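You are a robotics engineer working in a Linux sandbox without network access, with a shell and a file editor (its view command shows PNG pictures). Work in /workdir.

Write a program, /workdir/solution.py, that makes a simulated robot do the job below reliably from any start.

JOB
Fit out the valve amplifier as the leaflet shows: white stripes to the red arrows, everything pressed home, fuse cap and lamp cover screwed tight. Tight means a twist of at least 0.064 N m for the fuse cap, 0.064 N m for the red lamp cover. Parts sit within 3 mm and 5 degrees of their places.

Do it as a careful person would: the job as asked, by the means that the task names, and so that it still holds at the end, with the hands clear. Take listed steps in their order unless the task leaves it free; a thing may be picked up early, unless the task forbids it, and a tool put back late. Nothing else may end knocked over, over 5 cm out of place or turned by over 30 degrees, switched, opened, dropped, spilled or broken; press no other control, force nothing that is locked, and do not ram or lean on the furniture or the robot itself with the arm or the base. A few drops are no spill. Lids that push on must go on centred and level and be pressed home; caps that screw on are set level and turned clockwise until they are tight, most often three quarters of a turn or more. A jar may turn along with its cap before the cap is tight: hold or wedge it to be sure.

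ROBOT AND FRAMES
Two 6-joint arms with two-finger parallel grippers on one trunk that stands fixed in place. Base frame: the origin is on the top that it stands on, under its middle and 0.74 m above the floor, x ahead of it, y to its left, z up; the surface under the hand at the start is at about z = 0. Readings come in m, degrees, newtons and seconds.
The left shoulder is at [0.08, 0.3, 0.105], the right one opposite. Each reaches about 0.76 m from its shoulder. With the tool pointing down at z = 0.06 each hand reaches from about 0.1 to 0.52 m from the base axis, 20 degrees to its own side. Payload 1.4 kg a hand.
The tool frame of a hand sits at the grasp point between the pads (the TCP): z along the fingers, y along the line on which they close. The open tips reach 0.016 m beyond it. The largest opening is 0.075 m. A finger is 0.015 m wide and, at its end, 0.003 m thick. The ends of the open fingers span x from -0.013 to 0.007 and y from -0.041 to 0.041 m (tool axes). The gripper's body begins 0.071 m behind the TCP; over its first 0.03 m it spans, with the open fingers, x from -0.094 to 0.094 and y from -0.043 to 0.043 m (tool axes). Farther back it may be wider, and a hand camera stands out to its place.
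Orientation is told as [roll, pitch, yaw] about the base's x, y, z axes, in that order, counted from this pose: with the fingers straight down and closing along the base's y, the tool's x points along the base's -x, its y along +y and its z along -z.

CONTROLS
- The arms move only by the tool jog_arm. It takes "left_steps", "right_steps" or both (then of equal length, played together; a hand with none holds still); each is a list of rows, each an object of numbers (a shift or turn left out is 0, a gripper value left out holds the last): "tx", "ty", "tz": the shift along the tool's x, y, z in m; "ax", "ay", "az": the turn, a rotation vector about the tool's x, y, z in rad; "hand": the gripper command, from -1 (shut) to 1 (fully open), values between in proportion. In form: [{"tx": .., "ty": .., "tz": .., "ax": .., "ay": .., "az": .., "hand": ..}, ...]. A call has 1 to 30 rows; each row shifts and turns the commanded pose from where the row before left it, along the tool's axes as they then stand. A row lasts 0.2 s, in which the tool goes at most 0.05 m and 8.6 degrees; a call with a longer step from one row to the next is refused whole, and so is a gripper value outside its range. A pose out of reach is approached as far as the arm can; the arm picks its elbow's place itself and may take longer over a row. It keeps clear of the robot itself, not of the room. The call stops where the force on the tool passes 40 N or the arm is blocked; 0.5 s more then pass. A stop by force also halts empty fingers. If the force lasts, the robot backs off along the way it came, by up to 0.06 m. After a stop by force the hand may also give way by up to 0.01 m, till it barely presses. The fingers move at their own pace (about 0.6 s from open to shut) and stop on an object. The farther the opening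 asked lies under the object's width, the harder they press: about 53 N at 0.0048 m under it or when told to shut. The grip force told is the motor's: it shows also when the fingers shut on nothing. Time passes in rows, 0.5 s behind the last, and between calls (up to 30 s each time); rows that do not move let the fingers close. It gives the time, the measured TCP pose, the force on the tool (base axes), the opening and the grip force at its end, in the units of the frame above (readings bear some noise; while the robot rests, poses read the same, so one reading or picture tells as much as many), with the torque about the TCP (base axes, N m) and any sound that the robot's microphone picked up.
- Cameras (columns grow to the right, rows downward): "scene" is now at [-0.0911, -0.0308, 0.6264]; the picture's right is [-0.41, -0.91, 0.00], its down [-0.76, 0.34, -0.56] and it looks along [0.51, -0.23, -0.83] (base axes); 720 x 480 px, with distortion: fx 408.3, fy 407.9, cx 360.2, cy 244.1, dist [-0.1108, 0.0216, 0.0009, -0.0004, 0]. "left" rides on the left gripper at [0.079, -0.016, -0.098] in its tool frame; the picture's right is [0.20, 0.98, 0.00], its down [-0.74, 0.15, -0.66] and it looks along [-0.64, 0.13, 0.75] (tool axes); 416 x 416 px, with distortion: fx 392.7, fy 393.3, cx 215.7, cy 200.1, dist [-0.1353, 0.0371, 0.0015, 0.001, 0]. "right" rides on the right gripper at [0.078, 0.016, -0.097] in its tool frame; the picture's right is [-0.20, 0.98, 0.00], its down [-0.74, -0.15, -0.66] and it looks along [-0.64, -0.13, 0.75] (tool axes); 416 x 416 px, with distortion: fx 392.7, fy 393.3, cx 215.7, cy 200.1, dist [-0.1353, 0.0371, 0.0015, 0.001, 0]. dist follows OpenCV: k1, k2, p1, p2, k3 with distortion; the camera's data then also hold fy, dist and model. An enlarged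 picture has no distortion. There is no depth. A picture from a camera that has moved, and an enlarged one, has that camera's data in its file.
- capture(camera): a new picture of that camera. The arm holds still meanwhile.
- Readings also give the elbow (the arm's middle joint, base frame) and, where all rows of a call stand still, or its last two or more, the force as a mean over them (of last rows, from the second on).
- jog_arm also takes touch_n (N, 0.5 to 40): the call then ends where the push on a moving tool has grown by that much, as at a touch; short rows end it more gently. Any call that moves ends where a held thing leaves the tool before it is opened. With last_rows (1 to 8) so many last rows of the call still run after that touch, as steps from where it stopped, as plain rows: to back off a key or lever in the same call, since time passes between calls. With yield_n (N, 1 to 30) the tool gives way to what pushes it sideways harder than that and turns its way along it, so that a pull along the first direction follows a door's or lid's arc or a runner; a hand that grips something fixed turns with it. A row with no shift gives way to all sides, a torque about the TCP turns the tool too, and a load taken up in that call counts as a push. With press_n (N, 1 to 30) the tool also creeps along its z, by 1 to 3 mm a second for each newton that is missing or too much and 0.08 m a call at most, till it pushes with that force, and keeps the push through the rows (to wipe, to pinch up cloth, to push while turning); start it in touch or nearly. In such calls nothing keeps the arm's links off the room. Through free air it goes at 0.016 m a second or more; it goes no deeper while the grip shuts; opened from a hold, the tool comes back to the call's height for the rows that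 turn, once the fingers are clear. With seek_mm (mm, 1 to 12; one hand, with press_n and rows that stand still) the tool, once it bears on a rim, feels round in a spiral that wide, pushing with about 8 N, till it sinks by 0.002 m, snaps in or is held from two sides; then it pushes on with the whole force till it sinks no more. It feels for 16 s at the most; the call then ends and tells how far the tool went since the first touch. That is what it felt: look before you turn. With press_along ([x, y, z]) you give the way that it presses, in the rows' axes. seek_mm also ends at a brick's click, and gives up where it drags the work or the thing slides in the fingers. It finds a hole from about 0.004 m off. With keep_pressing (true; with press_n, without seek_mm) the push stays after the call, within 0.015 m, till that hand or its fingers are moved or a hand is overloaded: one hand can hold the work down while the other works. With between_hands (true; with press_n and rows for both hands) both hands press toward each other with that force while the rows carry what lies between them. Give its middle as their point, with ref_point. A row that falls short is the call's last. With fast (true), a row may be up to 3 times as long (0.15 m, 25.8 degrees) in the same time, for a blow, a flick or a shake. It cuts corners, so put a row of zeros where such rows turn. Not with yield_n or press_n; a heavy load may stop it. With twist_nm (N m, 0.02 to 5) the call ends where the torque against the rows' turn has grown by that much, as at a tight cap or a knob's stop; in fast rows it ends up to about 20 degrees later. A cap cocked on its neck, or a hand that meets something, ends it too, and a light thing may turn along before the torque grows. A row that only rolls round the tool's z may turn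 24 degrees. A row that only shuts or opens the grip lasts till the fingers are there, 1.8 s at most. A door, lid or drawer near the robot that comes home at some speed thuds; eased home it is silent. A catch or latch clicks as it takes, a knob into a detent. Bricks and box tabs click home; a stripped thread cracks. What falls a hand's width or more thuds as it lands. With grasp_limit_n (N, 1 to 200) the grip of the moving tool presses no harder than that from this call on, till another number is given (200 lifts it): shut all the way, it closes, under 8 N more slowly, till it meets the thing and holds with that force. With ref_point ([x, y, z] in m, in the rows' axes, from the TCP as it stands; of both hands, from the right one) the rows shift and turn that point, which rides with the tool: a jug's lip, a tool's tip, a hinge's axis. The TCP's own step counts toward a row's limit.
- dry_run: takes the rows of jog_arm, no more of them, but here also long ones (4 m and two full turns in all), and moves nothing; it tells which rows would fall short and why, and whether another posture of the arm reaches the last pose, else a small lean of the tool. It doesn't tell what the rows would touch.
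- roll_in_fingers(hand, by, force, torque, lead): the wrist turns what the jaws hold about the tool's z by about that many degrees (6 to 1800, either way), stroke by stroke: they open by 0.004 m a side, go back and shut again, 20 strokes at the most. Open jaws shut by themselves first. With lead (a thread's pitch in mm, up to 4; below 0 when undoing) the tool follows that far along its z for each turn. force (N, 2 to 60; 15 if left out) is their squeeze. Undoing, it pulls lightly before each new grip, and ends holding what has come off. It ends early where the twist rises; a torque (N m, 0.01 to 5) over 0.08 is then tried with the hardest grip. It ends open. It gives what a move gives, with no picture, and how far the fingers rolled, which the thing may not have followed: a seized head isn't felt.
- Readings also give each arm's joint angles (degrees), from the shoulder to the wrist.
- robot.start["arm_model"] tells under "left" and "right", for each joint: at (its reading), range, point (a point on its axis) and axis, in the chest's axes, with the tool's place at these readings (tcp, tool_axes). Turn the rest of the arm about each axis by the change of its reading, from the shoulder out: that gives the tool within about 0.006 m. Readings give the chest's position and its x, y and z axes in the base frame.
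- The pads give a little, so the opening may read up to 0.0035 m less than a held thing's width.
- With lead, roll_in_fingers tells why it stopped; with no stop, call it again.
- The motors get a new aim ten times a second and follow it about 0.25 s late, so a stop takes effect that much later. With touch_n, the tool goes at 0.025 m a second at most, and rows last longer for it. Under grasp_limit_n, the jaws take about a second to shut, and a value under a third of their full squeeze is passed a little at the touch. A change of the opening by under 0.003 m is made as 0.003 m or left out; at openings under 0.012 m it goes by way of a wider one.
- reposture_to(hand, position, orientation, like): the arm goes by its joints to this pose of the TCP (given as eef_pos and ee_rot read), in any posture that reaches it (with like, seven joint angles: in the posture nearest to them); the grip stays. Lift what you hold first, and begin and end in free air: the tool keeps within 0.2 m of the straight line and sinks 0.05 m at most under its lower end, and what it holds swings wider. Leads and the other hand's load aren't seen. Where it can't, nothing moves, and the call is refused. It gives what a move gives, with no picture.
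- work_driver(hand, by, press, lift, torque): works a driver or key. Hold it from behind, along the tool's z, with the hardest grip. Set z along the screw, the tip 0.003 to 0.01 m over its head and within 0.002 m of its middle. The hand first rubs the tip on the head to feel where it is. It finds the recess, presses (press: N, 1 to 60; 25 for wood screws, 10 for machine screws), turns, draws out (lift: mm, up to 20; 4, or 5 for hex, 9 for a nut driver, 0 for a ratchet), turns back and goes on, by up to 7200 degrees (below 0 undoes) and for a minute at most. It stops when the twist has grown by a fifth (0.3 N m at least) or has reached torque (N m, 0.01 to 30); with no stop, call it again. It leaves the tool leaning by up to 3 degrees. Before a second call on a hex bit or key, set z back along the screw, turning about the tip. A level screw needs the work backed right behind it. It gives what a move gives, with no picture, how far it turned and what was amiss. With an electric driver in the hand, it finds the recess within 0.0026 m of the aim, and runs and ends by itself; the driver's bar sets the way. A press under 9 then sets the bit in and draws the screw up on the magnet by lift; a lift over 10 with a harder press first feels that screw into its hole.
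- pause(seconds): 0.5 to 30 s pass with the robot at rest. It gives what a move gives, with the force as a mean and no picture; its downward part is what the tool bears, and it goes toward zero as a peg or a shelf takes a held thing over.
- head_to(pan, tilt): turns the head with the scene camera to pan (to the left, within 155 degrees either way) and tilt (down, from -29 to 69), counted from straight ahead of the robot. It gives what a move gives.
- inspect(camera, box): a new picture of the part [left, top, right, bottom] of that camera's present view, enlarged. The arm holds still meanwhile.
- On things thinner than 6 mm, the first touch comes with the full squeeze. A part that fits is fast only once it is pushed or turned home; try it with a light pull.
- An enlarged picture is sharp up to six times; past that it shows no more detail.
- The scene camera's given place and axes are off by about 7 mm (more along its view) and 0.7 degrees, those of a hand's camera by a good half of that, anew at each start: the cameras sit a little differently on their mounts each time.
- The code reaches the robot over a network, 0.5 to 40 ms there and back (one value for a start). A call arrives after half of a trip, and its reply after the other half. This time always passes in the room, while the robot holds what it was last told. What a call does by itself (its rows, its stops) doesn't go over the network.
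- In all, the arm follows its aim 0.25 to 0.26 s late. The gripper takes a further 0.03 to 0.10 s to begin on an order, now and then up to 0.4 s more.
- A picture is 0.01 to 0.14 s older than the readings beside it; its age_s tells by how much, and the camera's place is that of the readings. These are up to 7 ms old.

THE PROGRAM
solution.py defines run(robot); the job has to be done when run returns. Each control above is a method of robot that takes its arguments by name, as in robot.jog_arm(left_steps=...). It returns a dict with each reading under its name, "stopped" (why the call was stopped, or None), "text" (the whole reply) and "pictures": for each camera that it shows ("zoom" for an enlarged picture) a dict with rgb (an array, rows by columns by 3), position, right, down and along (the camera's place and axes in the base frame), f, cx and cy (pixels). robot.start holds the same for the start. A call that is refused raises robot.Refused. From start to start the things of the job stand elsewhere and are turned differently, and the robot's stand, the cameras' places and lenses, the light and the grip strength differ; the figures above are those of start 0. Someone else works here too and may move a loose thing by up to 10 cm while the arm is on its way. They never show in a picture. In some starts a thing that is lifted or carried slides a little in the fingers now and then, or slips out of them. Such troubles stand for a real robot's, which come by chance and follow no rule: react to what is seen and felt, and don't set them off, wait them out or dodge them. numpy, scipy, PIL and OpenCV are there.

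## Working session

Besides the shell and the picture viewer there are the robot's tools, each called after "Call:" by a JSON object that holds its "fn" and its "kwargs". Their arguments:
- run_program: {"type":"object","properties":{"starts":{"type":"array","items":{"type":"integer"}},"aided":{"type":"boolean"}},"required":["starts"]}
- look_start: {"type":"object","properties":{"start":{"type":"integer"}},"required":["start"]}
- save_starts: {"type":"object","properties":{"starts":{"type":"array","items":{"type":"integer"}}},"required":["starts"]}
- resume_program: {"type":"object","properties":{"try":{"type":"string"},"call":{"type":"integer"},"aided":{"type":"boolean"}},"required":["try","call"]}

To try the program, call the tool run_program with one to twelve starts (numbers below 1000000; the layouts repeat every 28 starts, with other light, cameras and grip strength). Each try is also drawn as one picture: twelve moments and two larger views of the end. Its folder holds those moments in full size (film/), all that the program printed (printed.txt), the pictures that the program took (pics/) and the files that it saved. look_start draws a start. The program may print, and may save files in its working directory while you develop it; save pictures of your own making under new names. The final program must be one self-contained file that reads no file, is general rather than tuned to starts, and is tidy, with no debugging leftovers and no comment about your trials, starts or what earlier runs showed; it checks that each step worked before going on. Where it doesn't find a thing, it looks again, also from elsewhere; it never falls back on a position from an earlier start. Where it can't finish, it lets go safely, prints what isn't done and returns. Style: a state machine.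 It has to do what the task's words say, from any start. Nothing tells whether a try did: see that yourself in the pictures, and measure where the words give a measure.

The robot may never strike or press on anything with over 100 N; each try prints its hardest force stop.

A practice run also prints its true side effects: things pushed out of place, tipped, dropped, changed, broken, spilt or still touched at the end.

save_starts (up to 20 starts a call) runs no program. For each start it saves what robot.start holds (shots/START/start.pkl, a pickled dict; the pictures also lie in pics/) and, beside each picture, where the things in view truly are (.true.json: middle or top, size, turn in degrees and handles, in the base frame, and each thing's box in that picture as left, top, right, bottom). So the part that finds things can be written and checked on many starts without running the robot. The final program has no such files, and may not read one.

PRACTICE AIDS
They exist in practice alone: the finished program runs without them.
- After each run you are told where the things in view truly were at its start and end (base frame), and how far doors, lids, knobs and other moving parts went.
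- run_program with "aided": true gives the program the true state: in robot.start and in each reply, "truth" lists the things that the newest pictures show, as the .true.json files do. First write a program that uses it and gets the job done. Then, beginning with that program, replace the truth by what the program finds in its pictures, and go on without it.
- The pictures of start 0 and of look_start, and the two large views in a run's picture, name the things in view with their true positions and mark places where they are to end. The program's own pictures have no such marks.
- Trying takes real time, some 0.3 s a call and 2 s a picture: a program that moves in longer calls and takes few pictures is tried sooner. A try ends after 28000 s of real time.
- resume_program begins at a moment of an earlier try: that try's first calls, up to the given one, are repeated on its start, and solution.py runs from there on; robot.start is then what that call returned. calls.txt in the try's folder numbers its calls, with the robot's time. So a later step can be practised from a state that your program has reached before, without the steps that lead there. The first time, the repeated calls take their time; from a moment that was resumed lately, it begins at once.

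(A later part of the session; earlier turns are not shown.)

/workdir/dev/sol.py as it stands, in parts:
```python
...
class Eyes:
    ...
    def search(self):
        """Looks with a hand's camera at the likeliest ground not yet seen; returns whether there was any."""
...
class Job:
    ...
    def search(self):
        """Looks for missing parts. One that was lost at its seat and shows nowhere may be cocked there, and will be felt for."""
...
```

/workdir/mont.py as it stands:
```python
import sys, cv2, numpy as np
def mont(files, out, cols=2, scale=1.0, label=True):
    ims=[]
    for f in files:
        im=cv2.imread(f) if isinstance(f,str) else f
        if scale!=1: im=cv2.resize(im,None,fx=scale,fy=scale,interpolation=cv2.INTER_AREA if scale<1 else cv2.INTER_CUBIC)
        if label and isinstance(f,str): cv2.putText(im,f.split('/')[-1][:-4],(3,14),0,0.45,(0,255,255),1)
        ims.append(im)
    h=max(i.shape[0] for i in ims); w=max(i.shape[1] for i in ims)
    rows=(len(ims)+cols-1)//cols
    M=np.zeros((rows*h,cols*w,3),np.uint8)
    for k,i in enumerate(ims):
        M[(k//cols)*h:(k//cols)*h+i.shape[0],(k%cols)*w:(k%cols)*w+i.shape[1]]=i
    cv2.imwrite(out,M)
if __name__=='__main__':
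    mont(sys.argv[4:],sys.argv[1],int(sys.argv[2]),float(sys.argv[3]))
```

View /tmp/a.png

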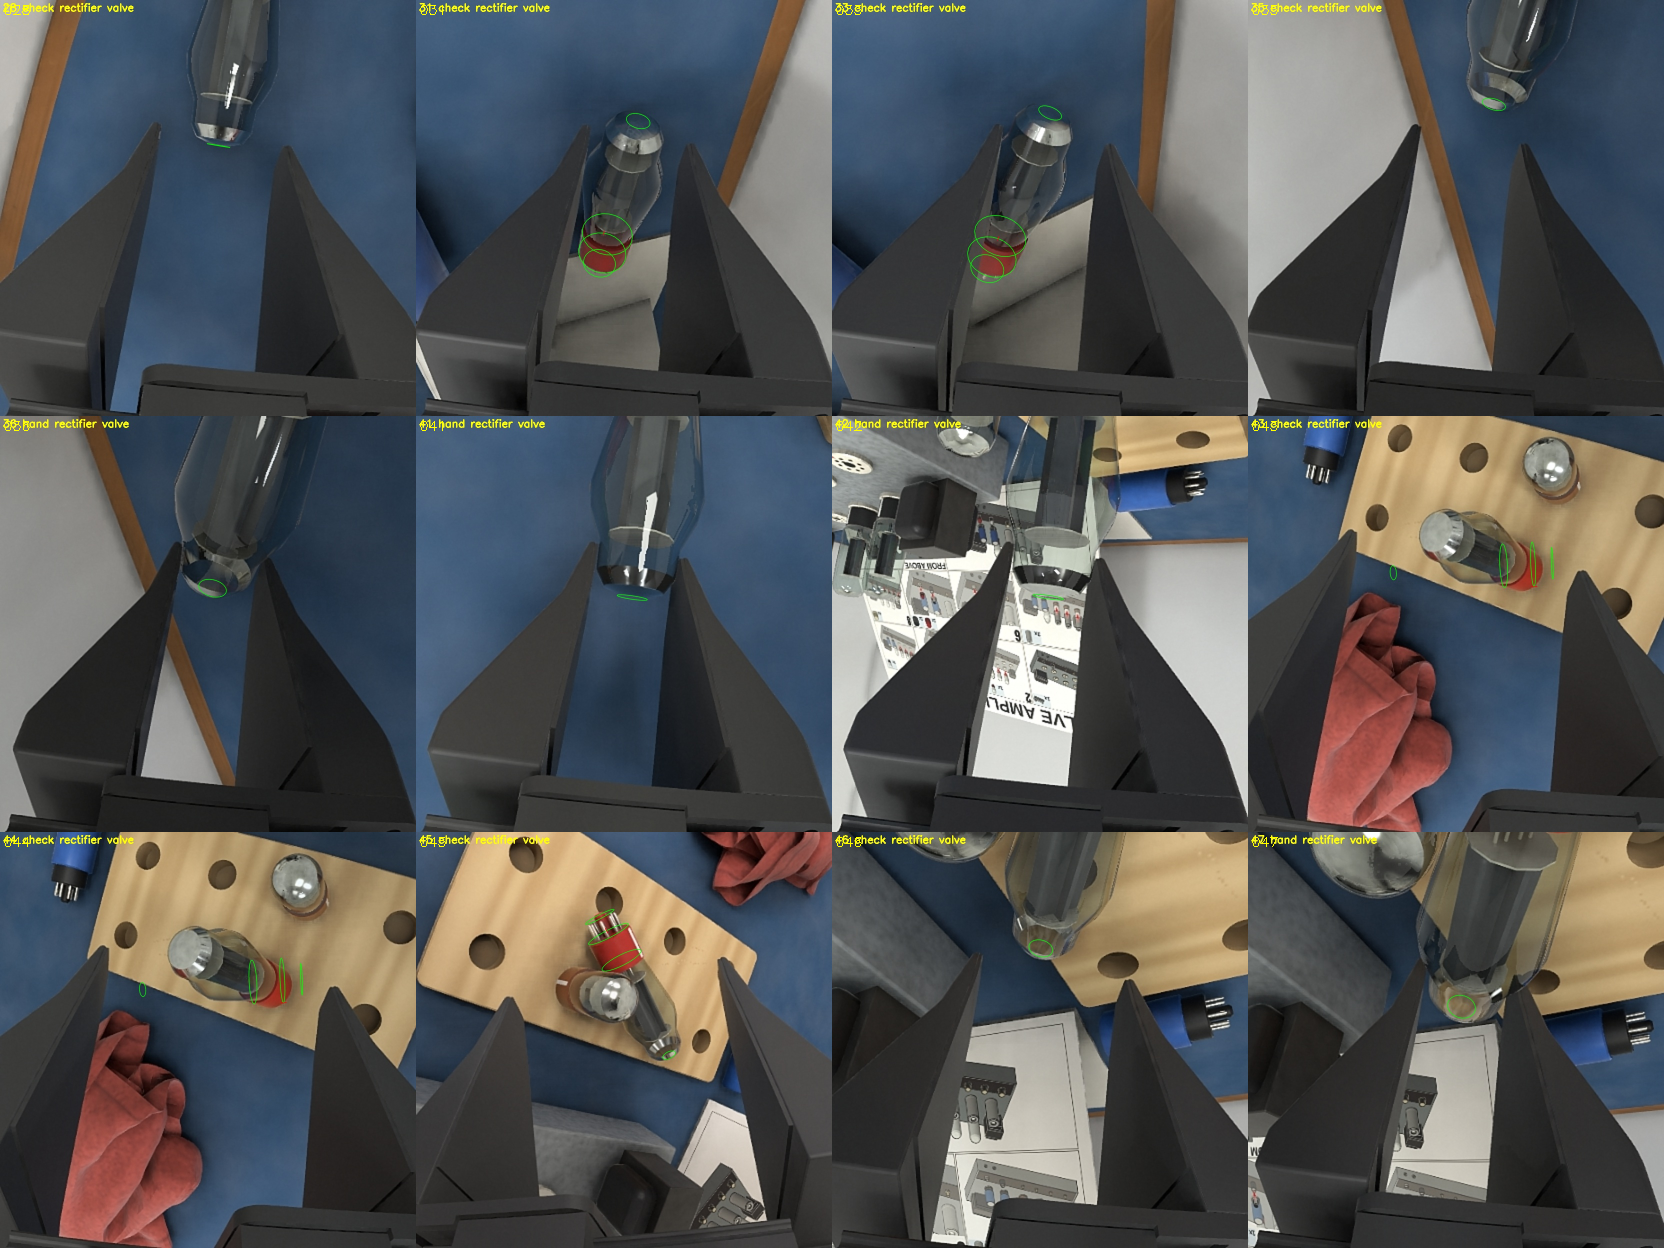

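```bash
cd /workdir; awk '$1>=1545 && $1<=1860' runs/042_start58/log.txt | grep -v -E " search cpu|hover miss" | cut -c1-170 | head -120
```

```text
1545    inhand #166 q 0.89 reg 0 stripe 1 d [-1.8  0.4  0.1] [-0.3  0.4 -0. ] foot [-164.7 -218.2   36.2] 
1545 grasp cpu 0.4 
1569 carry cpu 20.5 -> SEAT [-63.5 150.   59. ] toolz [ 13.3  -4.2 -99. ]
1569    inhand #167 q 0.87 reg 20 stripe 1 d [ 1.3 -0.6  0.1] [-0.2 -0.2  0. ] foot [-67.1 142.9  83.3] 
1569    holder [-63.5 150.1  55.5] d [-0.   0.1  0. ]
1570    inhand #168 q 0.87 reg 19 stripe 1 d [ 0.4 -0.2 -0.2] [-0.1  0.  -0. ] foot [-66.6 146.   82.8] 
1570    holder [-63.8 149.9  55.5] d [-0.2 -0.1  0. ]
1572    inhand #169 q 0.88 reg 19 stripe 1 d [-0.1  0.3  0. ] [0.1 0.  0. ] foot [-66.8 146.5  82.6] 
1572    holder [-63.7 150.1  55.5] d [0.  0.1 0. ]
1582    push 4.0 foot [-64.  148.4  69. ] F [1.5 1.4 1.8]
1582    slide [ 0.9 -0.3 -0. ] -> False foot [-64.  148.4  69. ] aim [-63.7 150.1  59. ]
1582    inhand #170 q 0.89 reg 16 stripe 1 d [-0.2 -0.  -0. ] [-0.  -0.1  0. ] foot [-63.8 149.5  69. ] 
1582    holder [-63.7 150.1  55.5] d [0. 0. 0.]
1594    push 4.0 foot [-63.7 149.1  68.8] F [2.2 0.3 2.8]
1594    slide [ 0.9 -0.3 -0. ] -> False foot [-63.7 149.1  68.8] aim [-63.7 150.1  59. ]
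1594    inhand #171 q 0.90 reg 16 stripe 1 d [-0.1  0.  -0.1] [0. 0. 0.] foot [-63.7 149.3  69. ] 
1594    holder [-63.7 150.1  55.5] d [0. 0. 0.]
1604    push 4.0 foot [-62.  146.1  69.7] F [1.7 0.  1.6]
1604    slide [ 0.9 -0.3 -0. ] -> False foot [-62.  146.1  69.7] aim [-64.2 148.8  59. ]
1604    inhand #172 q 0.90 reg 16 stripe 1 d [ 0.3  0.3 -0.9] [-0.  0. -0.] foot [-61.3 146.   69. ] 
1604    holder [-63.8 150.1  55.5] d [-0.1  0.   0. ]
1616    push 4.0 foot [-63.4 149.1  68.2] F [2.8 0.5 2.2]
1616    slide [ 0.9 -0.3 -0. ] -> False foot [-63.4 149.1  68.2] aim [-63.3 151.3  59. ]
1616    inhand #173 q 0.90 reg 16 stripe 1 d [-0.2 -0.3  0.8] [-0.1  0.1 -0. ] foot [-63.7 149.3  69. ] 
1616    holder [-63.8 150.1  55.5] d [0. 0. 0.]
1627    push 4.0 foot [-63.4 148.7  69.1] F [2.1 1.5 1.7]
1627    slide [ 0.9 -0.3 -0. ] -> False foot [-63.4 148.7  69.1] aim [-63.8 150.1  59. ]
1627    inhand #174 q 0.90 reg 16 stripe 1 d [ 0.1  0.1 -0. ] [ 0.1 -0.1 -0. ] foot [-63. 149.  69.] 
1627    holder [-63.8 150.1  55.5] d [0. 0. 0.]
1627 TROUBLE in insert : the cream knob does not go in
1628 recover cpu 0.0 
1632 carry cpu 0.1 -> SEAT [-63.5 150.   59. ] toolz [  3.6  14.2 -98.9]
1632    inhand #175 q 0.91 reg 8 stripe 1 d [ 0.6 -0.4  0.2] [-0.2 -0.   0. ] foot [-66.8 142.4  84.1] 
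1632    holder [-63.5 150.   55.5] d [0. 0. 0.]
1633    inhand #176 q 0.91 reg 9 stripe 1 d [-1.2  0.3 -0.3] [0.2 0.1 0. ] foot [-67.1 143.8  83.9] 
1633    holder [-64.  150.   55.5] d [-0.5  0.   0. ]
1634    inhand #177 q 0.91 reg 9 stripe 1 d [-0.2 -0.4  0. ] [-0.1  0.1 -0. ] foot [-66.8 145.   83.8] 
1634    holder [-63.9 149.8  55.5] d [ 0.1 -0.2  0. ]
1646    push 4.0 foot [-65.  149.4  67.7] F [0.9 1.9 1.1]
1646    slide [-1.   0.3  0. ] -> False foot [-65.  149.4  67.7] aim [-63.9 149.8  59. ]
1646    inhand #178 q 0.88 reg 8 stripe 1 d [-0.1 -0.3  1. ] [ 0.1 -0.1 -0. ] foot [-64.  149.6  69. ] 
1646    holder [-63.9 149.8  55.5] d [0. 0. 0.]
1658    push 4.0 foot [-61.1 145.7  70.7] F [1.9 0.6 1.9]
1658    slide [ 1.  -0.3 -0. ] -> False foot [-61.1 145.7  70.7] aim [-63.9 149.8  59. ]
1658    inhand #179 q 0.88 reg 8 stripe 1 d [ 1.2  1.1 -1.7] [ 0.2 -0.2 -0. ] foot [-61.2 147.2  69. ] 
1658    holder [-63.9 149.8  55.5] d [0. 0. 0.]
1670    push 4.0 foot [-75.  150.6  69.2] F [0.8 0.3 0.7]
1670    slide [-1.   0.3  0. ] -> False foot [-75.  150.6  69.2] aim [-63.5 151.1  59. ]
1670    inhand #180 q 0.92 reg 10 stripe 1 d [-0.1 -0.3 -0.4] [-0.2  0.3 -0. ] foot [-74.9 150.6  69. ] 
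1670    holder [-63.9 150.1  55.5] d [-0.   0.3  0. ]
1681    push 4.0 foot [-64.4 143.9  68.6] F [-1.6  1.6 -1.5]
1681    slide [ 1.  -0.3 -0. ] -> False foot [-64.4 143.9  68.6] aim [-64.2 148.8  59. ]
1681    inhand #181 q 0.92 reg 9 stripe 1 d [-0.1 -0.3  0.5] [-0.2  0.  -0. ] foot [-64.5 143.4  69. ] 
1681    holder [-63.9 150.1  55.5] d [0. 0. 0.]
1693    push 4.0 foot [-74.8 148.6  69.4] F [-0.8  0.3 -0.2]
1693    slide [-1.   0.3  0. ] -> False foot [-74.8 148.6  69.4] aim [-63.9 150.1  59. ]
1693    inhand #182 q 0.92 reg 10 stripe 1 d [-0.   0.6 -0.6] [ 0.2 -0.  -0. ] foot [-75.2 149.2  69. ] 
1693    holder [-63.9 150.1  55.5] d [-0.  0.  0.]
1693 TROUBLE in insert : the cream knob does not go in
1695 recover cpu 0.0 
1699 carry cpu 0.1 -> SEAT [-63.5 150.   59. ] toolz [ -4.  -14.2 -98.9]
1699    inhand #183 q 0.89 reg 11 stripe 1 d [-0.3  0.1  1. ] [-0. -0.  0.] foot [-69.7 147.1  85.9] 
1699    holder [-63.7 150.1  55.5] d [-0.2  0.1  0. ]
1701    inhand #184 q 0.91 reg 10 stripe 1 d [-0.2 -0.2  0.1] [ 0.  -0.1 -0. ] foot [-69.4 146.7  83.6] 
1701    holder [-63.7 150.1  55.5] d [-0.  0.  0.]
1702    inhand #185 q 0.90 reg 10 stripe 1 d [0.2 0.1 0.1] [ 0.  -0.1 -0. ] foot [-69.4 146.7  83.3] 
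1702    holder [-63.7 150.   55.5] d [ 0.  -0.1  0. ]
1714    push 4.0 foot [-64.7 149.1  64.6] F [1.4 2.7 1. ]
1714    slide [-0.9  0.4  0. ] -> False foot [-64.7 149.1  64.6] aim [-63.7 150.   59. ]
1723    touch_rim -> True foot [-69.6 150.7  69.3] aim [-63.7 150.   59. ]
1723    inhand #186 q 0.89 reg 8 stripe 1 d [ 0.3 -0.1 -0.4] [-0.  0. -0.] foot [-70.  150.4  69. ] 
1723    holder [-61.  144.9  55.5] d [ 2.7 -5.1  0. ]
1735    push 4.0 foot [-60.6 134.9  69.3] F [1.3 0.4 1.1]
1735    slide [ 0.9 -0.4 -0. ] -> False foot [-60.6 134.9  69.3] aim [-61.  144.9  59. ]
1735    inhand #187 q 0.89 reg 12 stripe 1 d [ 0.2  0.1 -0.2] [0.  0.1 0. ] foot [-60.8 134.8  69. ] 
1735    holder [-63.7 149.8  55.5] d [-2.7  4.9  0. ]
1744    push 4.0 foot [-73.  149.9  69.1] F [-0.3  1.7  1.1]
1744    slide [-0.9  0.4  0. ] -> False foot [-73.  149.9  69.1] aim [-63.1 151.   59. ]
1744    inhand #188 q 0.90 reg 8 stripe 1 d [ 0.1  0.2 -0.1] [-0. -0.  0.] foot [-72.1 149.8  69. ] 
1744    holder [-63.6 149.9  55.5] d [0.  0.1 0. ]
1756    push 4.0 foot [-63.  141.9  69.1] F [1.6 0.3 2.6]
1756    slide [ 0.9 -0.4 -0. ] -> False foot [-63.  141.9  69.1] aim [-64.2 148.7  59. ]
1756    inhand #189 q 0.91 reg 12 stripe 1 d [0.6 0.2 0. ] [-0.1  0.1 -0. ] foot [-63.7 141.4  69. ] 
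1756    holder [-63.8 149.8  55.5] d [-0.1 -0.1  0. ]
1765    push 4.0 foot [-66.1 147.7  68.5] F [-1.1  2.2 -0.9]
1765    slide [-0.9  0.4  0. ] -> False foot [-66.1 147.7  68.5] aim [-63.8 149.8  59. ]
1765    inhand #190 q 0.91 reg 10 stripe 1 d [-1.1 -0.8  0.4] [-0.  0. -0.] foot [-64.9 148.9  69. ] 
1765    holder [-63.8 149.8  55.5] d [0. 0. 0.]
1765 TROUBLE in insert : the cream knob does not go in
1766 recover cpu 0.0 
1772 carry cpu 0.2 -> stand [-192.1  453.4    0. ] toolz [-14.6   3.5 -98.9]
1772    inhand #191 q 0.91 reg 0 stripe 1 d [-0.3 -0.2  0.2] [ 0.1 -0.1 -0. ] foot [-194.3  447.8   25.3] 
1773    inhand #192 q 0.90 reg 0 stripe 1 d [0.2 0.1 0.1] [0.1 0.  0. ] foot [-194.7  450.    24.6] 
1774    inhand #193 q 0.91 reg 0 stripe 1 d [0.5 0.1 0.2] [ 0.1 -0.1 -0. ] foot [-194.8  449.9   24.8] 
1780 set_down cpu 1.1 
1780 choose cpu 0.0 
1784 check_chassis cpu 0.1 
1784 choose cpu 4.9 === cream knob at [-140.3 -424.9    8.5] stands 1 may_seat 1 cost 1.0 right
1792    check #194 q 0.74 moved [ 2.2  1.1 -0.7] stripe 0 or 1 
1798    check #195 q 0.85 moved [-0.6 -1.   0.3] stripe 0 or 1 
1798    level -0.4 -> [-0.   0.   0.2]
1798 approach cpu 0.9 
1802    take w 17.1 miss [-0.1 -0.2  0.6] F [-0.6 -0.8  2.2] toolz [ -0.2 -40.7 -91.4] lean 24
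1803    inhand #196 q 0.92 reg 0 stripe 1 d [ 0.  -0.3  0. ] [-0.5  0.2 -0. ] foot [-139.9 -409.5   30.6] 
1803 grasp cpu 0.4 
1809 carry cpu 0.3 -> SEAT [-63.5  98.   59. ] toolz [ 11.4  40.6 -90.7]
1809    inhand #197 q 0.77 reg 15 stripe 1 d [ 0.5 -0.  -0.5] [0.1 0.3 0. ] foot [-63.4  96.5  86.6] 
1809    holder [-63.5  97.9  55.5] d [ 0.  -0.1  0. ]
1810    inhand #198 q 0.81 reg 14 stripe 1 d [-0.4  0.2  0.4] [-0.1  0.  -0. ] foot [-64.1  98.4  83.5] 
1810    holder [-63.7  98.7  55.5] d [-0.2  0.8  0. ]
1818    push 4.0 foot [-63.4  98.5  60.1] F [-0.1  0.6  3.7]
1819    slide [ 0.4  0.9 -0. ] -> True foot [-63.   98.8  61.8] aim [-63.7  98.7  59. ]
1820    push 9.0 foot [-62.7  97.5  58.5] F [-3.1 -6.4  5.8]
1821    ! jog_arm heard: snap
1821    push 18.0 foot [-63.5  96.5  55.8] F [-0.9 -1.  15. ]
1825 insert cpu 0.8 
1825    CONFIRM #199 cream knob q 0.88 d [-0.1  0.1 -0.4] tilt 0.4  
1825 confirm cpu 0.3 
1825 choose cpu 4.0 === cream knob at [  98.1 -426.2    8.3] stands 1 may_seat 1 cost 0.7 right
1834    check #200 q 0.63 moved [-0.9  0.7 -0.8] stripe 0 or 1 
```

```bash
cd /workdir; cat > /tmp/w/k1.py <<'E'
import re,glob,numpy as np,sys
kind=sys.argv[1]
for f in sorted(glob.glob('/workdir/runs/039_*/log.txt')+glob.glob('/workdir/runs/04[0-9]_*/log.txt')):
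    cur=None; out=[]
    for l in open(f):
        if '===' in l:
            cur=kind in l; side=l.split()[-1]; rec=None
        if not cur: continue
        m=re.search(r'take w .* lean (-?\d+)',l)
        if m: lean=m[1]
        m=re.search(r'-> SEAT \[(.*?)\] toolz \[(.*?)\]',l)
        if m: rec=[side[0],lean,m[1].split()[1],' '.join(x.split('.')[0] for x in m[2].split()),'']; out.append(rec)
        m=re.search(r'slide \[(.*?)\] -> (\w+) foot \[(.*?)\] aim \[(.*?)\]',l)
        if m and rec:
            w=np.array(m[1].split(),float); d=np.array(m[3].split(),float)-np.array(m[4].split(),float)
            rec[4]+=' %s(%.0f,%.0f,%.0f)'%(m[2][0],d@w,d@np.cross([0,0,1],w),d[2])
        if 'lower_in' in l and rec: rec[4]+=' L'+l.split('->')[1][1]
    for r in out:
        if r[4].count('F')>0: print(f.split('/')[3][1:].replace('start',''),*r)
    print('   ',f.split('/')[3],'first-try ok',sum(r[4].startswith(' T') for r in out),'of',len(out),[(r[0],r[1]) for r in out if r[4].startswith(' T')])
E
python3 /tmp/w/k1.py "cream knob" | cut -c1-200
```

```text
    039_start1 first-try ok 0 of 0 []
    039_start10 first-try ok 0 of 0 []
    039_start4 first-try ok 0 of 0 []
    039_start5 first-try ok 0 of 0 []
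    039_start6 first-try ok 4 of 5 [('r', '8'), ('r', '0'), ('r', '8'), ('r', '8')]
    039_start7 first-try ok 0 of 0 []
    039_start8 first-try ok 0 of 0 []
    039_start9 first-try ok 0 of 0 []
    040_start31 first-try ok 0 of 0 []
40_33 r 8 46. 9 -8 -99  F(1,-0,10) F(-0,1,9) T(1,-0,0)
    040_start33 first-try ok 3 of 4 [('r', '16'), ('r', '8'), ('r', '40')]
40_37 r 8 150. -7 12 -98  F(3,2,12) F(5,1,11) F(7,0,10) F(5,1,10) F(6,1,10)
40_37 r 8 150. -14 3 -98  F(6,0,11) F(6,2,10) F(5,1,10) F(6,1,10) F(7,1,9)
40_37 r 8 150. 2 12 -99  F(2,-2,12) F(6,-1,10) F(4,-2,9) F(5,1,10) F(3,-1,9)
40_37 r 16 98. 24 -13 -96  F(-0,0,10) F(0,-1,9) F(0,-1,11) F(-0,0,6) T(0,-2,3)
40_37 r 16 46. -0 1 -100  F(-0,-0,11) F(-1,2,7) T(1,-0,2)
    040_start37 first-try ok 1 of 6 [('r', '8')]
40_39 r 32 46. 17 50 -84  F(-2,-1,10) T(1,1,1)
    040_start39 first-try ok 3 of 4 [('r', '8'), ('r', '8'), ('r', '16')]
40_40 r 32 98. 51 -12 -85  F(-2,-1,12) F(7,2,11) F(-0,-1,11) T(1,1,1)
    040_start40 first-try ok 3 of 4 [('r', '0'), ('r', '8'), ('r', '8')]
40_43 r 8 150. -9 10 -98  F(4,-1,11) T(0,2,1)
40_43 r 32 46. 46 27 -84  F(0,-0,11) T(2,-0,2)
    040_start43 first-try ok 2 of 4 [('r', '32'), ('r', '8')]
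    040_start46 first-try ok 0 of 0 []
40_50 r 8 -6. -1 -1 -100  F(-1,-1,10) T(-2,-1,0)
    040_start50 first-try ok 3 of 4 [('r', '8'), ('r', '16'), ('r', '8')]
    041_start31 first-try ok 0 of 0 []
    041_start37 first-try ok 4 of 4 [('r', '8'), ('r', '32'), ('r', '16'), ('r', '0')]
    042_start37 first-try ok 0 of 0 []
42_46 r 8 46. -3 15 -98  F(-1,1,10) F(-0,1,7) T(1,2,2)
    042_start46 first-try ok 3 of 4 [('r', '8'), ('r', '8'), ('r', '8')]
    042_start56 first-try ok 0 of 0 []
    042_start57 first-try ok 4 of 4 [('r', '8'), ('r', '8'), ('r', '0'), ('r', '8')]
42_58 l 8 150. 13 -4 -99  F(0,-2,10) F(0,-1,10) F(3,-2,11) F(1,-2,9) F(1,-1,10)
42_58 l 8 150. 3 14 -98  F(1,1,9) F(4,-3,12) F(11,4,10) F(1,-5,10) F(10,5,10)
42_58 l 8 150. -4 -14 -98  F(1,1,6) F(4,-9,10) F(8,5,10) F(4,-6,10) F(1,3,10)
42_58 r 16 46. -6 27 -95  F(9,-0,10) F(10,0,10) T(2,2,1)
42_58 r 8 -6. 13 -2 -99  F(10,0,10) T(0,2,1)
42_58 l 8 150. -10 -10 -98  F(1,1,8) F(4,-6,12) F(4,-6,10) F(-0,-3,9) F(4,-7,12)
42_58 l 8 150. 2 -14 -98  F(1,1,6) F(0,-4,9) F(-0,-2,10) T(0,-5,4)
    042_start58 first-try ok 1 of 8 [('r', '24')]
    042_start60 first-try ok 0 of 0 []
    042_start62 first-try ok 4 of 4 [('r', '8'), ('r', '8'), ('r', '8'), ('r', '16')]
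42_63 r 8 98. -4 13 -99  F(-2,0,11) T(0,1,1)
    042_start63 first-try ok 3 of 4 [('r', '8'), ('r', '16'), ('r', '0')]
42_64 l 16 150. -6 -27 -96  F(-2,-2,10) F(-0,0,10) F(-3,0,10) F(-3,-0,10) F(-3,-0,9)
42_64 l 16 150. 27 -6 -96  F(-2,-0,10) T(2,1,0)
42_64 r 8 46. 4 15 -98  F(6,-2,10) T(2,1,1)
    042_start64 first-try ok 2 of 5 [('r', '24'), ('r', '8')]
42_66 r 24 98. 41 0 -91  F(-2,1,11) T(2,-2,0)
42_66 r 32 -6. 39 37 -84  F(-2,-0,10) T(3,0,1)
    042_start66 first-try ok 2 of 4 [('r', '8'), ('r', '8')]
```

```bash
cd /workdir; rm -f /tmp/a.png; python3 mont.py /tmp/a.png 4 0.5 runs/042_start58/m/1{69,70,71,72,73,78,79,80,85,86,88,90}.jpg
```

```text
(no output)
```

View /tmp/a.png

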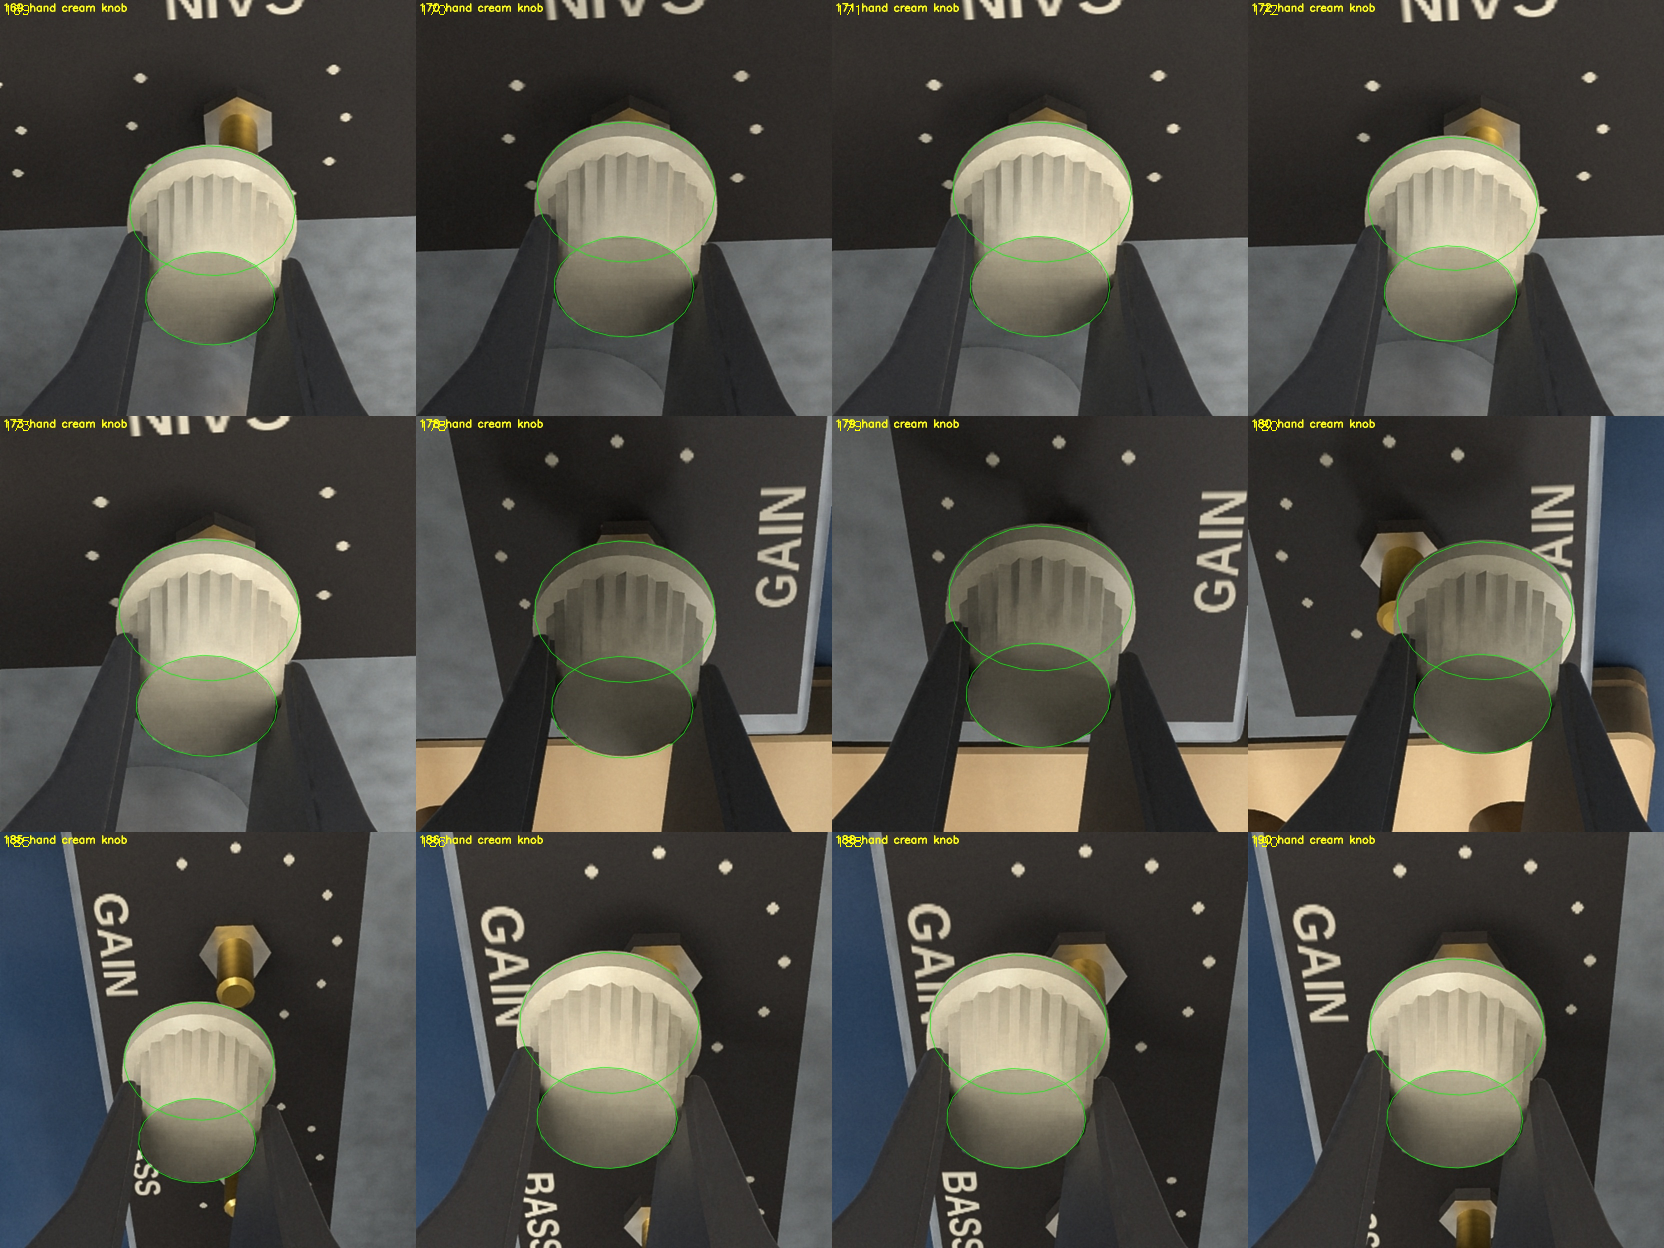

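```bash
cd /workdir; cat > /tmp/w/k2.py <<'E'
import re,glob,numpy as np,sys,collections
R=collections.defaultdict(list)
for f in sorted(glob.glob('/workdir/runs/04[0-9]_*/log.txt')):
    for l in open(f):
        m=re.search(r'=== (.*?) at',l)
        if m: kind=m[1]
        m=re.search(r'-> (SEAT|hole)',l)
        if m: where=m[1]
        m=re.search(r'push 4.0 foot \[(.*?)\] F \[(.*?)\]',l)
        if m: F=float(m[2].split()[2]); z=float(m[1].split()[2])
        m=re.search(r'slide \[(.*?)\] -> (\w+) foot \[(.*?)\] aim \[(.*?)\]',l)
        if m:
            w=np.array(m[1].split(),float); d=np.array(m[3].split(),float)-np.array(m[4].split(),float)
            R[kind if where=='SEAT' else 'hole'].append((m[2]=='True',d@w,d@np.cross([0,0,1],w),z,F))
for k,v in R.items():
    a=np.array(v); print(k,int(a[:,0].sum()),'of',len(a),'ok: z after push',np.round(np.percentile(a[a[:,0]>0,3],[0,25,50,75,100]),1),'F',np.round(np.median(a[a[:,0]>0,4]),1))
    if k!='cream knob': print('   ',' '.join('(%.0f,%.0f z%.0f F%.0f)'%tuple(r[1:]) for r in a if not r[0]))
    else: print('   ',' '.join('(%.0f,%.0f z%.0f F%.0f)'%tuple(r[1:]) for r in a if not r[0] and np.hypot(r[1],r[2])<3))
E
python3 /tmp/w/k2.py
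```

```text
hole 211 of 254 ok: z after push [ 5.4  8.3  8.9  9.6 15.1] F 2.3
    (2,-4 z14 F-1) (-1,4 z16 F2) (8,-4 z16 F-1) (3,6 z19 F0) (4,-4 z20 F0) (3,4 z14 F-0) (2,-3 z14 F1) (5,4 z17 F1) (3,-3 z19 F1) (2,3 z13 F0) (4,-2 z16 F-2) (7,-3 z17 F1) (4,-6 z15 F-1) (11,1 z18 F0) (6,-4 z17 F-0) (9,2 z21 F0) (-4,0 z13 F2) (-2,0 z14 F-3) (-3,-2 z13 F-1) (-8,4 z18 F1) (4,-2 z11 F1) (3,-1 z17 F3) (3,-1 z20 F4) (7,2 z23 F5) (0,1 z23 F4) (-1,1 z20 F5) (-2,-2 z19 F3) (-2,-3 z20 F7) (-2,-1 z20 F4) (-0,-3 z20 F4) (1,1 z21 F3) (-2,-0 z20 F4) (0,1 z20 F2) (-1,2 z20 F3) (-1,2 z20 F4) (7,2 z20 F4) (2,-1 z19 F4) (1,2 z19 F6) (2,3 z18 F6) (0,1 z19 F5) (6,-1 z19 F3) (6,-2 z20 F2) (7,-3 z20 F2)
white fuse 16 of 18 ok: z after push [63.7 67.5 71.4 72.5 74.3] F 0.2
    (0,-2 z79 F4) (-0,1 z80 F5)
pilot bulb 16 of 18 ok: z after push [56.8 57.3 59.  60.2 62.1] F 0.7
    (0,-1 z69 F4) (1,-2 z68 F6)
cream knob 55 of 123 ok: z after push [58.9 59.6 60.1 61.4 65.4] F 1.4
    (1,-0 z69 F4) (-0,1 z68 F4) (2,-2 z71 F2) (-0,0 z69 F1) (0,-1 z68 F1) (0,-1 z70 F3) (-0,0 z66 F2) (-0,-0 z70 F4) (-1,2 z66 F2) (-2,-1 z70 F3) (-2,-1 z71 F1) (-0,-1 z70 F4) (0,-0 z70 F3) (-1,-1 z69 F3) (-1,1 z69 F4) (-0,1 z66 F1) (0,-2 z69 F2) (0,-1 z69 F3) (1,-2 z68 F2) (1,-1 z69 F2) (1,1 z68 F1) (1,1 z65 F1) (1,1 z67 F-2) (1,1 z65 F-1) (-0,-2 z69 F2) (-2,0 z70 F4) (-2,-2 z69 F8) (-0,0 z69 F6) (-3,0 z69 F9) (-3,-0 z69 F6) (-3,-0 z68 F7) (-2,-0 z69 F8) (-2,1 z70 F5) (-2,-0 z69 F5)
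```

```bash
cd /workdir; grep -n -v -E " search cpu|hover miss" runs/042_start60/log.txt | sed -n '/tall valve at/,$p' | tail -n +1 | awk 'NR>0' | grep -n "" | sed -n '1,400p' | grep -A48 -m1 "no hold on the" | cut -c1-330 | head -70
```

```text
31:68: 229 TROUBLE in approach : no hold on the tall valve stays good
32:69: 229 recover cpu 0.0 
33:71: 229 choose cpu 0.6 === tall valve at [-97.4 396.2  15.7] stands 0 may_seat 1 cost 4.7 left
34:72: 232    check #21 q 0.48 moved [-0.  -0.9 -0.4] stripe 0 or 1 
35:73: 235    check #22 q 0.40 moved [-1.5  0.5 -0.6] stripe 0 or 1 
36:74: 238    check #23 q 0.46 moved [ 1.  -0.2  2.7] stripe 0 or 1 
37:75: 238    level 0.8 -> [ 0.   0.  -0.3]
38:76: 238 approach cpu 2.0 
39:77: 241    take w 29.8 miss [-0.   0.   0.3] F [0.2 0.2 0.9] toolz [ 48.8 -13.  -86.3] lean 120
40:78: 242    ! jog_arm left hand out of reach, approached as far as the arm can: row 2 (row 2: the arm would meet the robot's body; short by 0.004 m and 0.0 degrees)
41:79: 242      rows [[-8, -27, 148, 32, 79, -19]]
42:80: 242 TROUBLE in grasp : reposture_to was refused: it found no way there; nothing moved
43:81: 246    ! jog_arm left hand out of reach, approached as far as the arm can: row 2 (row 2: the arm would meet the robot's body; short by 0.012 m and 0.0 degrees)
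44:82: 246      rows [[-7, -27, 148, 32, 79, -20]]
45:83: 247 TROUBLE in recover : a pose is out of the left arm's reach
46:84: 248    ! jog_arm left hand out of reach, approached as far as the arm can: row 1 (row 1: the arm would meet the robot's body; short by 0.009 m and 0.0 degrees)
47:85: 248      rows [[-7, -29, 146, 35, 79, -20]]
48:86: 248 TROUBLE in recover : reposture_to was refused: it found no way there; nothing moved
49:87: 249    ! jog_arm left hand out of reach, approached as far as the arm can: row 1 (row 1: the arm would meet the robot's body; short by 0.011 m and 0.0 degrees)
50:88: 249      rows [[-7, -29, 146, 35, 79, -20]]
51:89: 249 TROUBLE in recover : reposture_to was refused: it found no way there; nothing moved
52:90: 251    ! jog_arm left hand out of reach, approached as far as the arm can: row 1 (row 1: the arm would meet the robot's body; short by 0.012 m and 0.0 degrees)
53:91: 251      rows [[-7, -29, 145, 35, 79, -20]]
54:92: 251 TROUBLE in recover : reposture_to was refused: it found no way there; nothing moved
55:93: 252    ! jog_arm left hand out of reach, approached as far as the arm can: row 1 (row 1: the arm would meet the robot's body; short by 0.012 m and 0.0 degrees)
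56:94: 252      rows [[-7, -29, 145, 35, 79, -20]]
57:95: 252 TROUBLE in recover : reposture_to was refused: it found no way there; nothing moved
58:96: 254    ! jog_arm left hand out of reach, approached as far as the arm can: row 1 (row 1: the arm would meet the robot's body; short by 0.012 m and 0.0 degrees)
59:97: 254      rows [[-7, -29, 145, 35, 79, -20]]
60:98: 254 TROUBLE in recover : reposture_to was refused: it found no way there; nothing moved
61:99: 255    ! jog_arm left hand out of reach, approached as far as the arm can: row 1 (row 1: the arm would meet the robot's body; short by 0.012 m and 0.0 degrees)
62:100: 255      rows [[-7, -29, 145, 35, 79, -20]]
63:101: 255 TROUBLE in recover : reposture_to was refused: it found no way there; nothing moved
64:102: 257    ! jog_arm left hand out of reach, approached as far as the arm can: row 1 (row 1: the arm would meet the robot's body; short by 0.011 m and 0.0 degrees)
65:103: 257      rows [[-7, -29, 145, 35, 79, -20]]
66:104: 257 TROUBLE in recover : reposture_to was refused: it found no way there; nothing moved
67:105: 258    ! jog_arm left hand out of reach, approached as far as the arm can: row 1 (row 1: the arm would meet the robot's body; short by 0.012 m and 0.0 degrees)
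68:106: 258      rows [[-7, -29, 145, 35, 79, -20]]
69:107: 258 TROUBLE in recover : reposture_to was refused: it found no way there; nothing moved
70:108: 259    ! jog_arm left hand out of reach, approached as far as the arm can: row 1 (row 1: the arm would meet the robot's body; short by 0.011 m and 0.0 degrees)
71:109: 259      rows [[-7, -29, 145, 35, 79, -20]]
72:110: 259 TROUBLE in recover : reposture_to was refused: it found no way there; nothing moved
73:111: 261    ! jog_arm left hand out of reach, approached as far as the arm can: row 1 (row 1: the arm would meet the robot's body; short by 0.012 m and 0.0 degrees)
74:112: 261      rows [[-7, -29, 145, 35, 79, -20]]
75:113: 261 TROUBLE in recover : reposture_to was refused: it found no way there; nothing moved
76:114: 262    ! jog_arm left hand out of reach, approached as far as the arm can: row 1 (row 1: the arm would meet the robot's body; short by 0.012 m and 0.0 degrees)
77:115: 262      rows [[-7, -29, 145, 35, 79, -20]]
78:116: 262 TROUBLE in recover : reposture_to was refused: it found no way there; nothing moved
79:117: 264    ! jog_arm left hand out of reach, approached as far as the arm can: row 1 (row 1: the arm would meet the robot's body; short by 0.012 m and 0.0 degrees)
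```

```bash
cd /workdir; grep -h -E "out of reach|would not reach" runs/04[0-2]*/log.txt | cut -c1-300 | awk '{k=$0; sub(/^ *[0-9]+ +/,"",k); print k}' | head -50
```

```text
! jog_arm right hand out of reach, approached as far as the arm can: row 2 (row 2: the arm would meet the robot's body; short by 0.003 m and 0.0 degrees)
! jog_arm right hand out of reach, approached as far as the arm can: row 1 (row 1: the arm would meet the robot's body; short by 0.006 m and 0.0 degrees)
! jog_arm left hand out of reach, approached as far as the arm can: row 2 (row 2: the arm would meet the robot's body; short by 0.003 m and 0.0 degrees)
! jog_arm left hand out of reach, approached as far as the arm can: row 1 (row 1: the arm would meet the robot's body; short by 0.003 m and 1.0 degrees)
! jog_arm left hand out of reach, approached as far as the arm can: row 3 (row 3: the arm would meet the robot's body; short by 0.004 m and 1.0 degrees)
! jog_arm right hand out of reach, approached as far as the arm can: row 3 (row 3: the arm would meet the robot's body; short by 0.009 m and 0.0 degrees)
! jog_arm right hand out of reach, approached as far as the arm can: row 4 (row 4: the arm would meet the robot's body; short by 0.004 m and 0.0 degrees)
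would not reach right [4.]
! jog_arm left hand out of reach, approached as far as the arm can: row 4 (row 4: the arm would meet the robot's body; short by 0.003 m and 0.0 degrees)
! jog_arm left hand out of reach, approached as far as the arm can: row 2 (row 2: the arm would meet the robot's body; short by 0.004 m and 0.0 degrees)
! jog_arm left hand out of reach, approached as far as the arm can: row 2 (row 2: the arm would meet the robot's body; short by 0.012 m and 0.0 degrees)
! jog_arm left hand out of reach, approached as far as the arm can: row 1 (row 1: the arm would meet the robot's body; short by 0.009 m and 0.0 degrees)
! jog_arm left hand out of reach, approached as far as the arm can: row 1 (row 1: the arm would meet the robot's body; short by 0.011 m and 0.0 degrees)
! jog_arm left hand out of reach, approached as far as the arm can: row 1 (row 1: the arm would meet the robot's body; short by 0.012 m and 0.0 degrees)
! jog_arm left hand out of reach, approached as far as the arm can: row 1 (row 1: the arm would meet the robot's body; short by 0.012 m and 0.0 degrees)
! jog_arm left hand out of reach, approached as far as the arm can: row 1 (row 1: the arm would meet the robot's body; short by 0.012 m and 0.0 degrees)
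! jog_arm left hand out of reach, approached as far as the arm can: row 1 (row 1: the arm would meet the robot's body; short by 0.012 m and 0.0 degrees)
! jog_arm left hand out of reach, approached as far as the arm can: row 1 (row 1: the arm would meet the robot's body; short by 0.011 m and 0.0 degrees)
! jog_arm left hand out of reach, approached as far as the arm can: row 1 (row 1: the arm would meet the robot's body; short by 0.012 m and 0.0 degrees)
! jog_arm left hand out of reach, approached as far as the arm can: row 1 (row 1: the arm would meet the robot's body; short by 0.011 m and 0.0 degrees)
! jog_arm left hand out of reach, approached as far as the arm can: row 1 (row 1: the arm would meet the robot's body; short by 0.012 m and 0.0 degrees)
! jog_arm left hand out of reach, approached as far as the arm can: row 1 (row 1: the arm would meet the robot's body; short by 0.012 m and 0.0 degrees)
! jog_arm left hand out of reach, approached as far as the arm can: row 1 (row 1: the arm would meet the robot's body; short by 0.012 m and 0.0 degrees)
! jog_arm left hand out of reach, approached as far as the arm can: row 1 (row 1: the arm would meet the robot's body; short by 0.012 m and 0.0 degrees)
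! jog_arm left hand out of reach, approached as far as the arm can: row 1 (row 1: the arm would meet the robot's body; short by 0.012 m and 0.0 degrees)
! jog_arm left hand out of reach, approached as far as the arm can: row 1 (row 1: the arm would meet the robot's body; short by 0.012 m and 0.0 degrees)
! jog_arm left hand out of reach, approached as far as the arm can: row 1 (row 1: the arm would meet the robot's body; short by 0.012 m and 0.0 degrees)
! jog_arm left hand out of reach, approached as far as the arm can: row 1 (row 1: the arm would meet the robot's body; short by 0.012 m and 0.0 degrees)
! jog_arm left hand out of reach, approached as far as the arm can: row 1 (row 1: the arm would meet the robot's body; short by 0.011 m and 0.0 degrees)
! jog_arm left hand out of reach, approached as far as the arm can: row 1 (row 1: the arm would meet the robot's body; short by 0.012 m and 0.0 degrees)
! jog_arm left hand out of reach, approached as far as the arm can: row 1 (row 1: the arm would meet the robot's body; short by 0.012 m and 0.0 degrees)
! jog_arm left hand out of reach, approached as far as the arm can: row 1 (row 1: the arm would meet the robot's body; short by 0.011 m and 0.0 degrees)
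! jog_arm left hand out of reach, approached as far as the arm can: row 1 (row 1: the arm would meet the robot's body; short by 0.012 m and 0.0 degrees)
would not reach right [5.1]
would not reach right [4.6]
! jog_arm left hand out of reach, approached as far as the arm can: row 4 (row 4: the arm would meet the robot's body; short by 0.003 m and 1.0 degrees)
would not reach left [0.1]
would not reach right [0.1]
```

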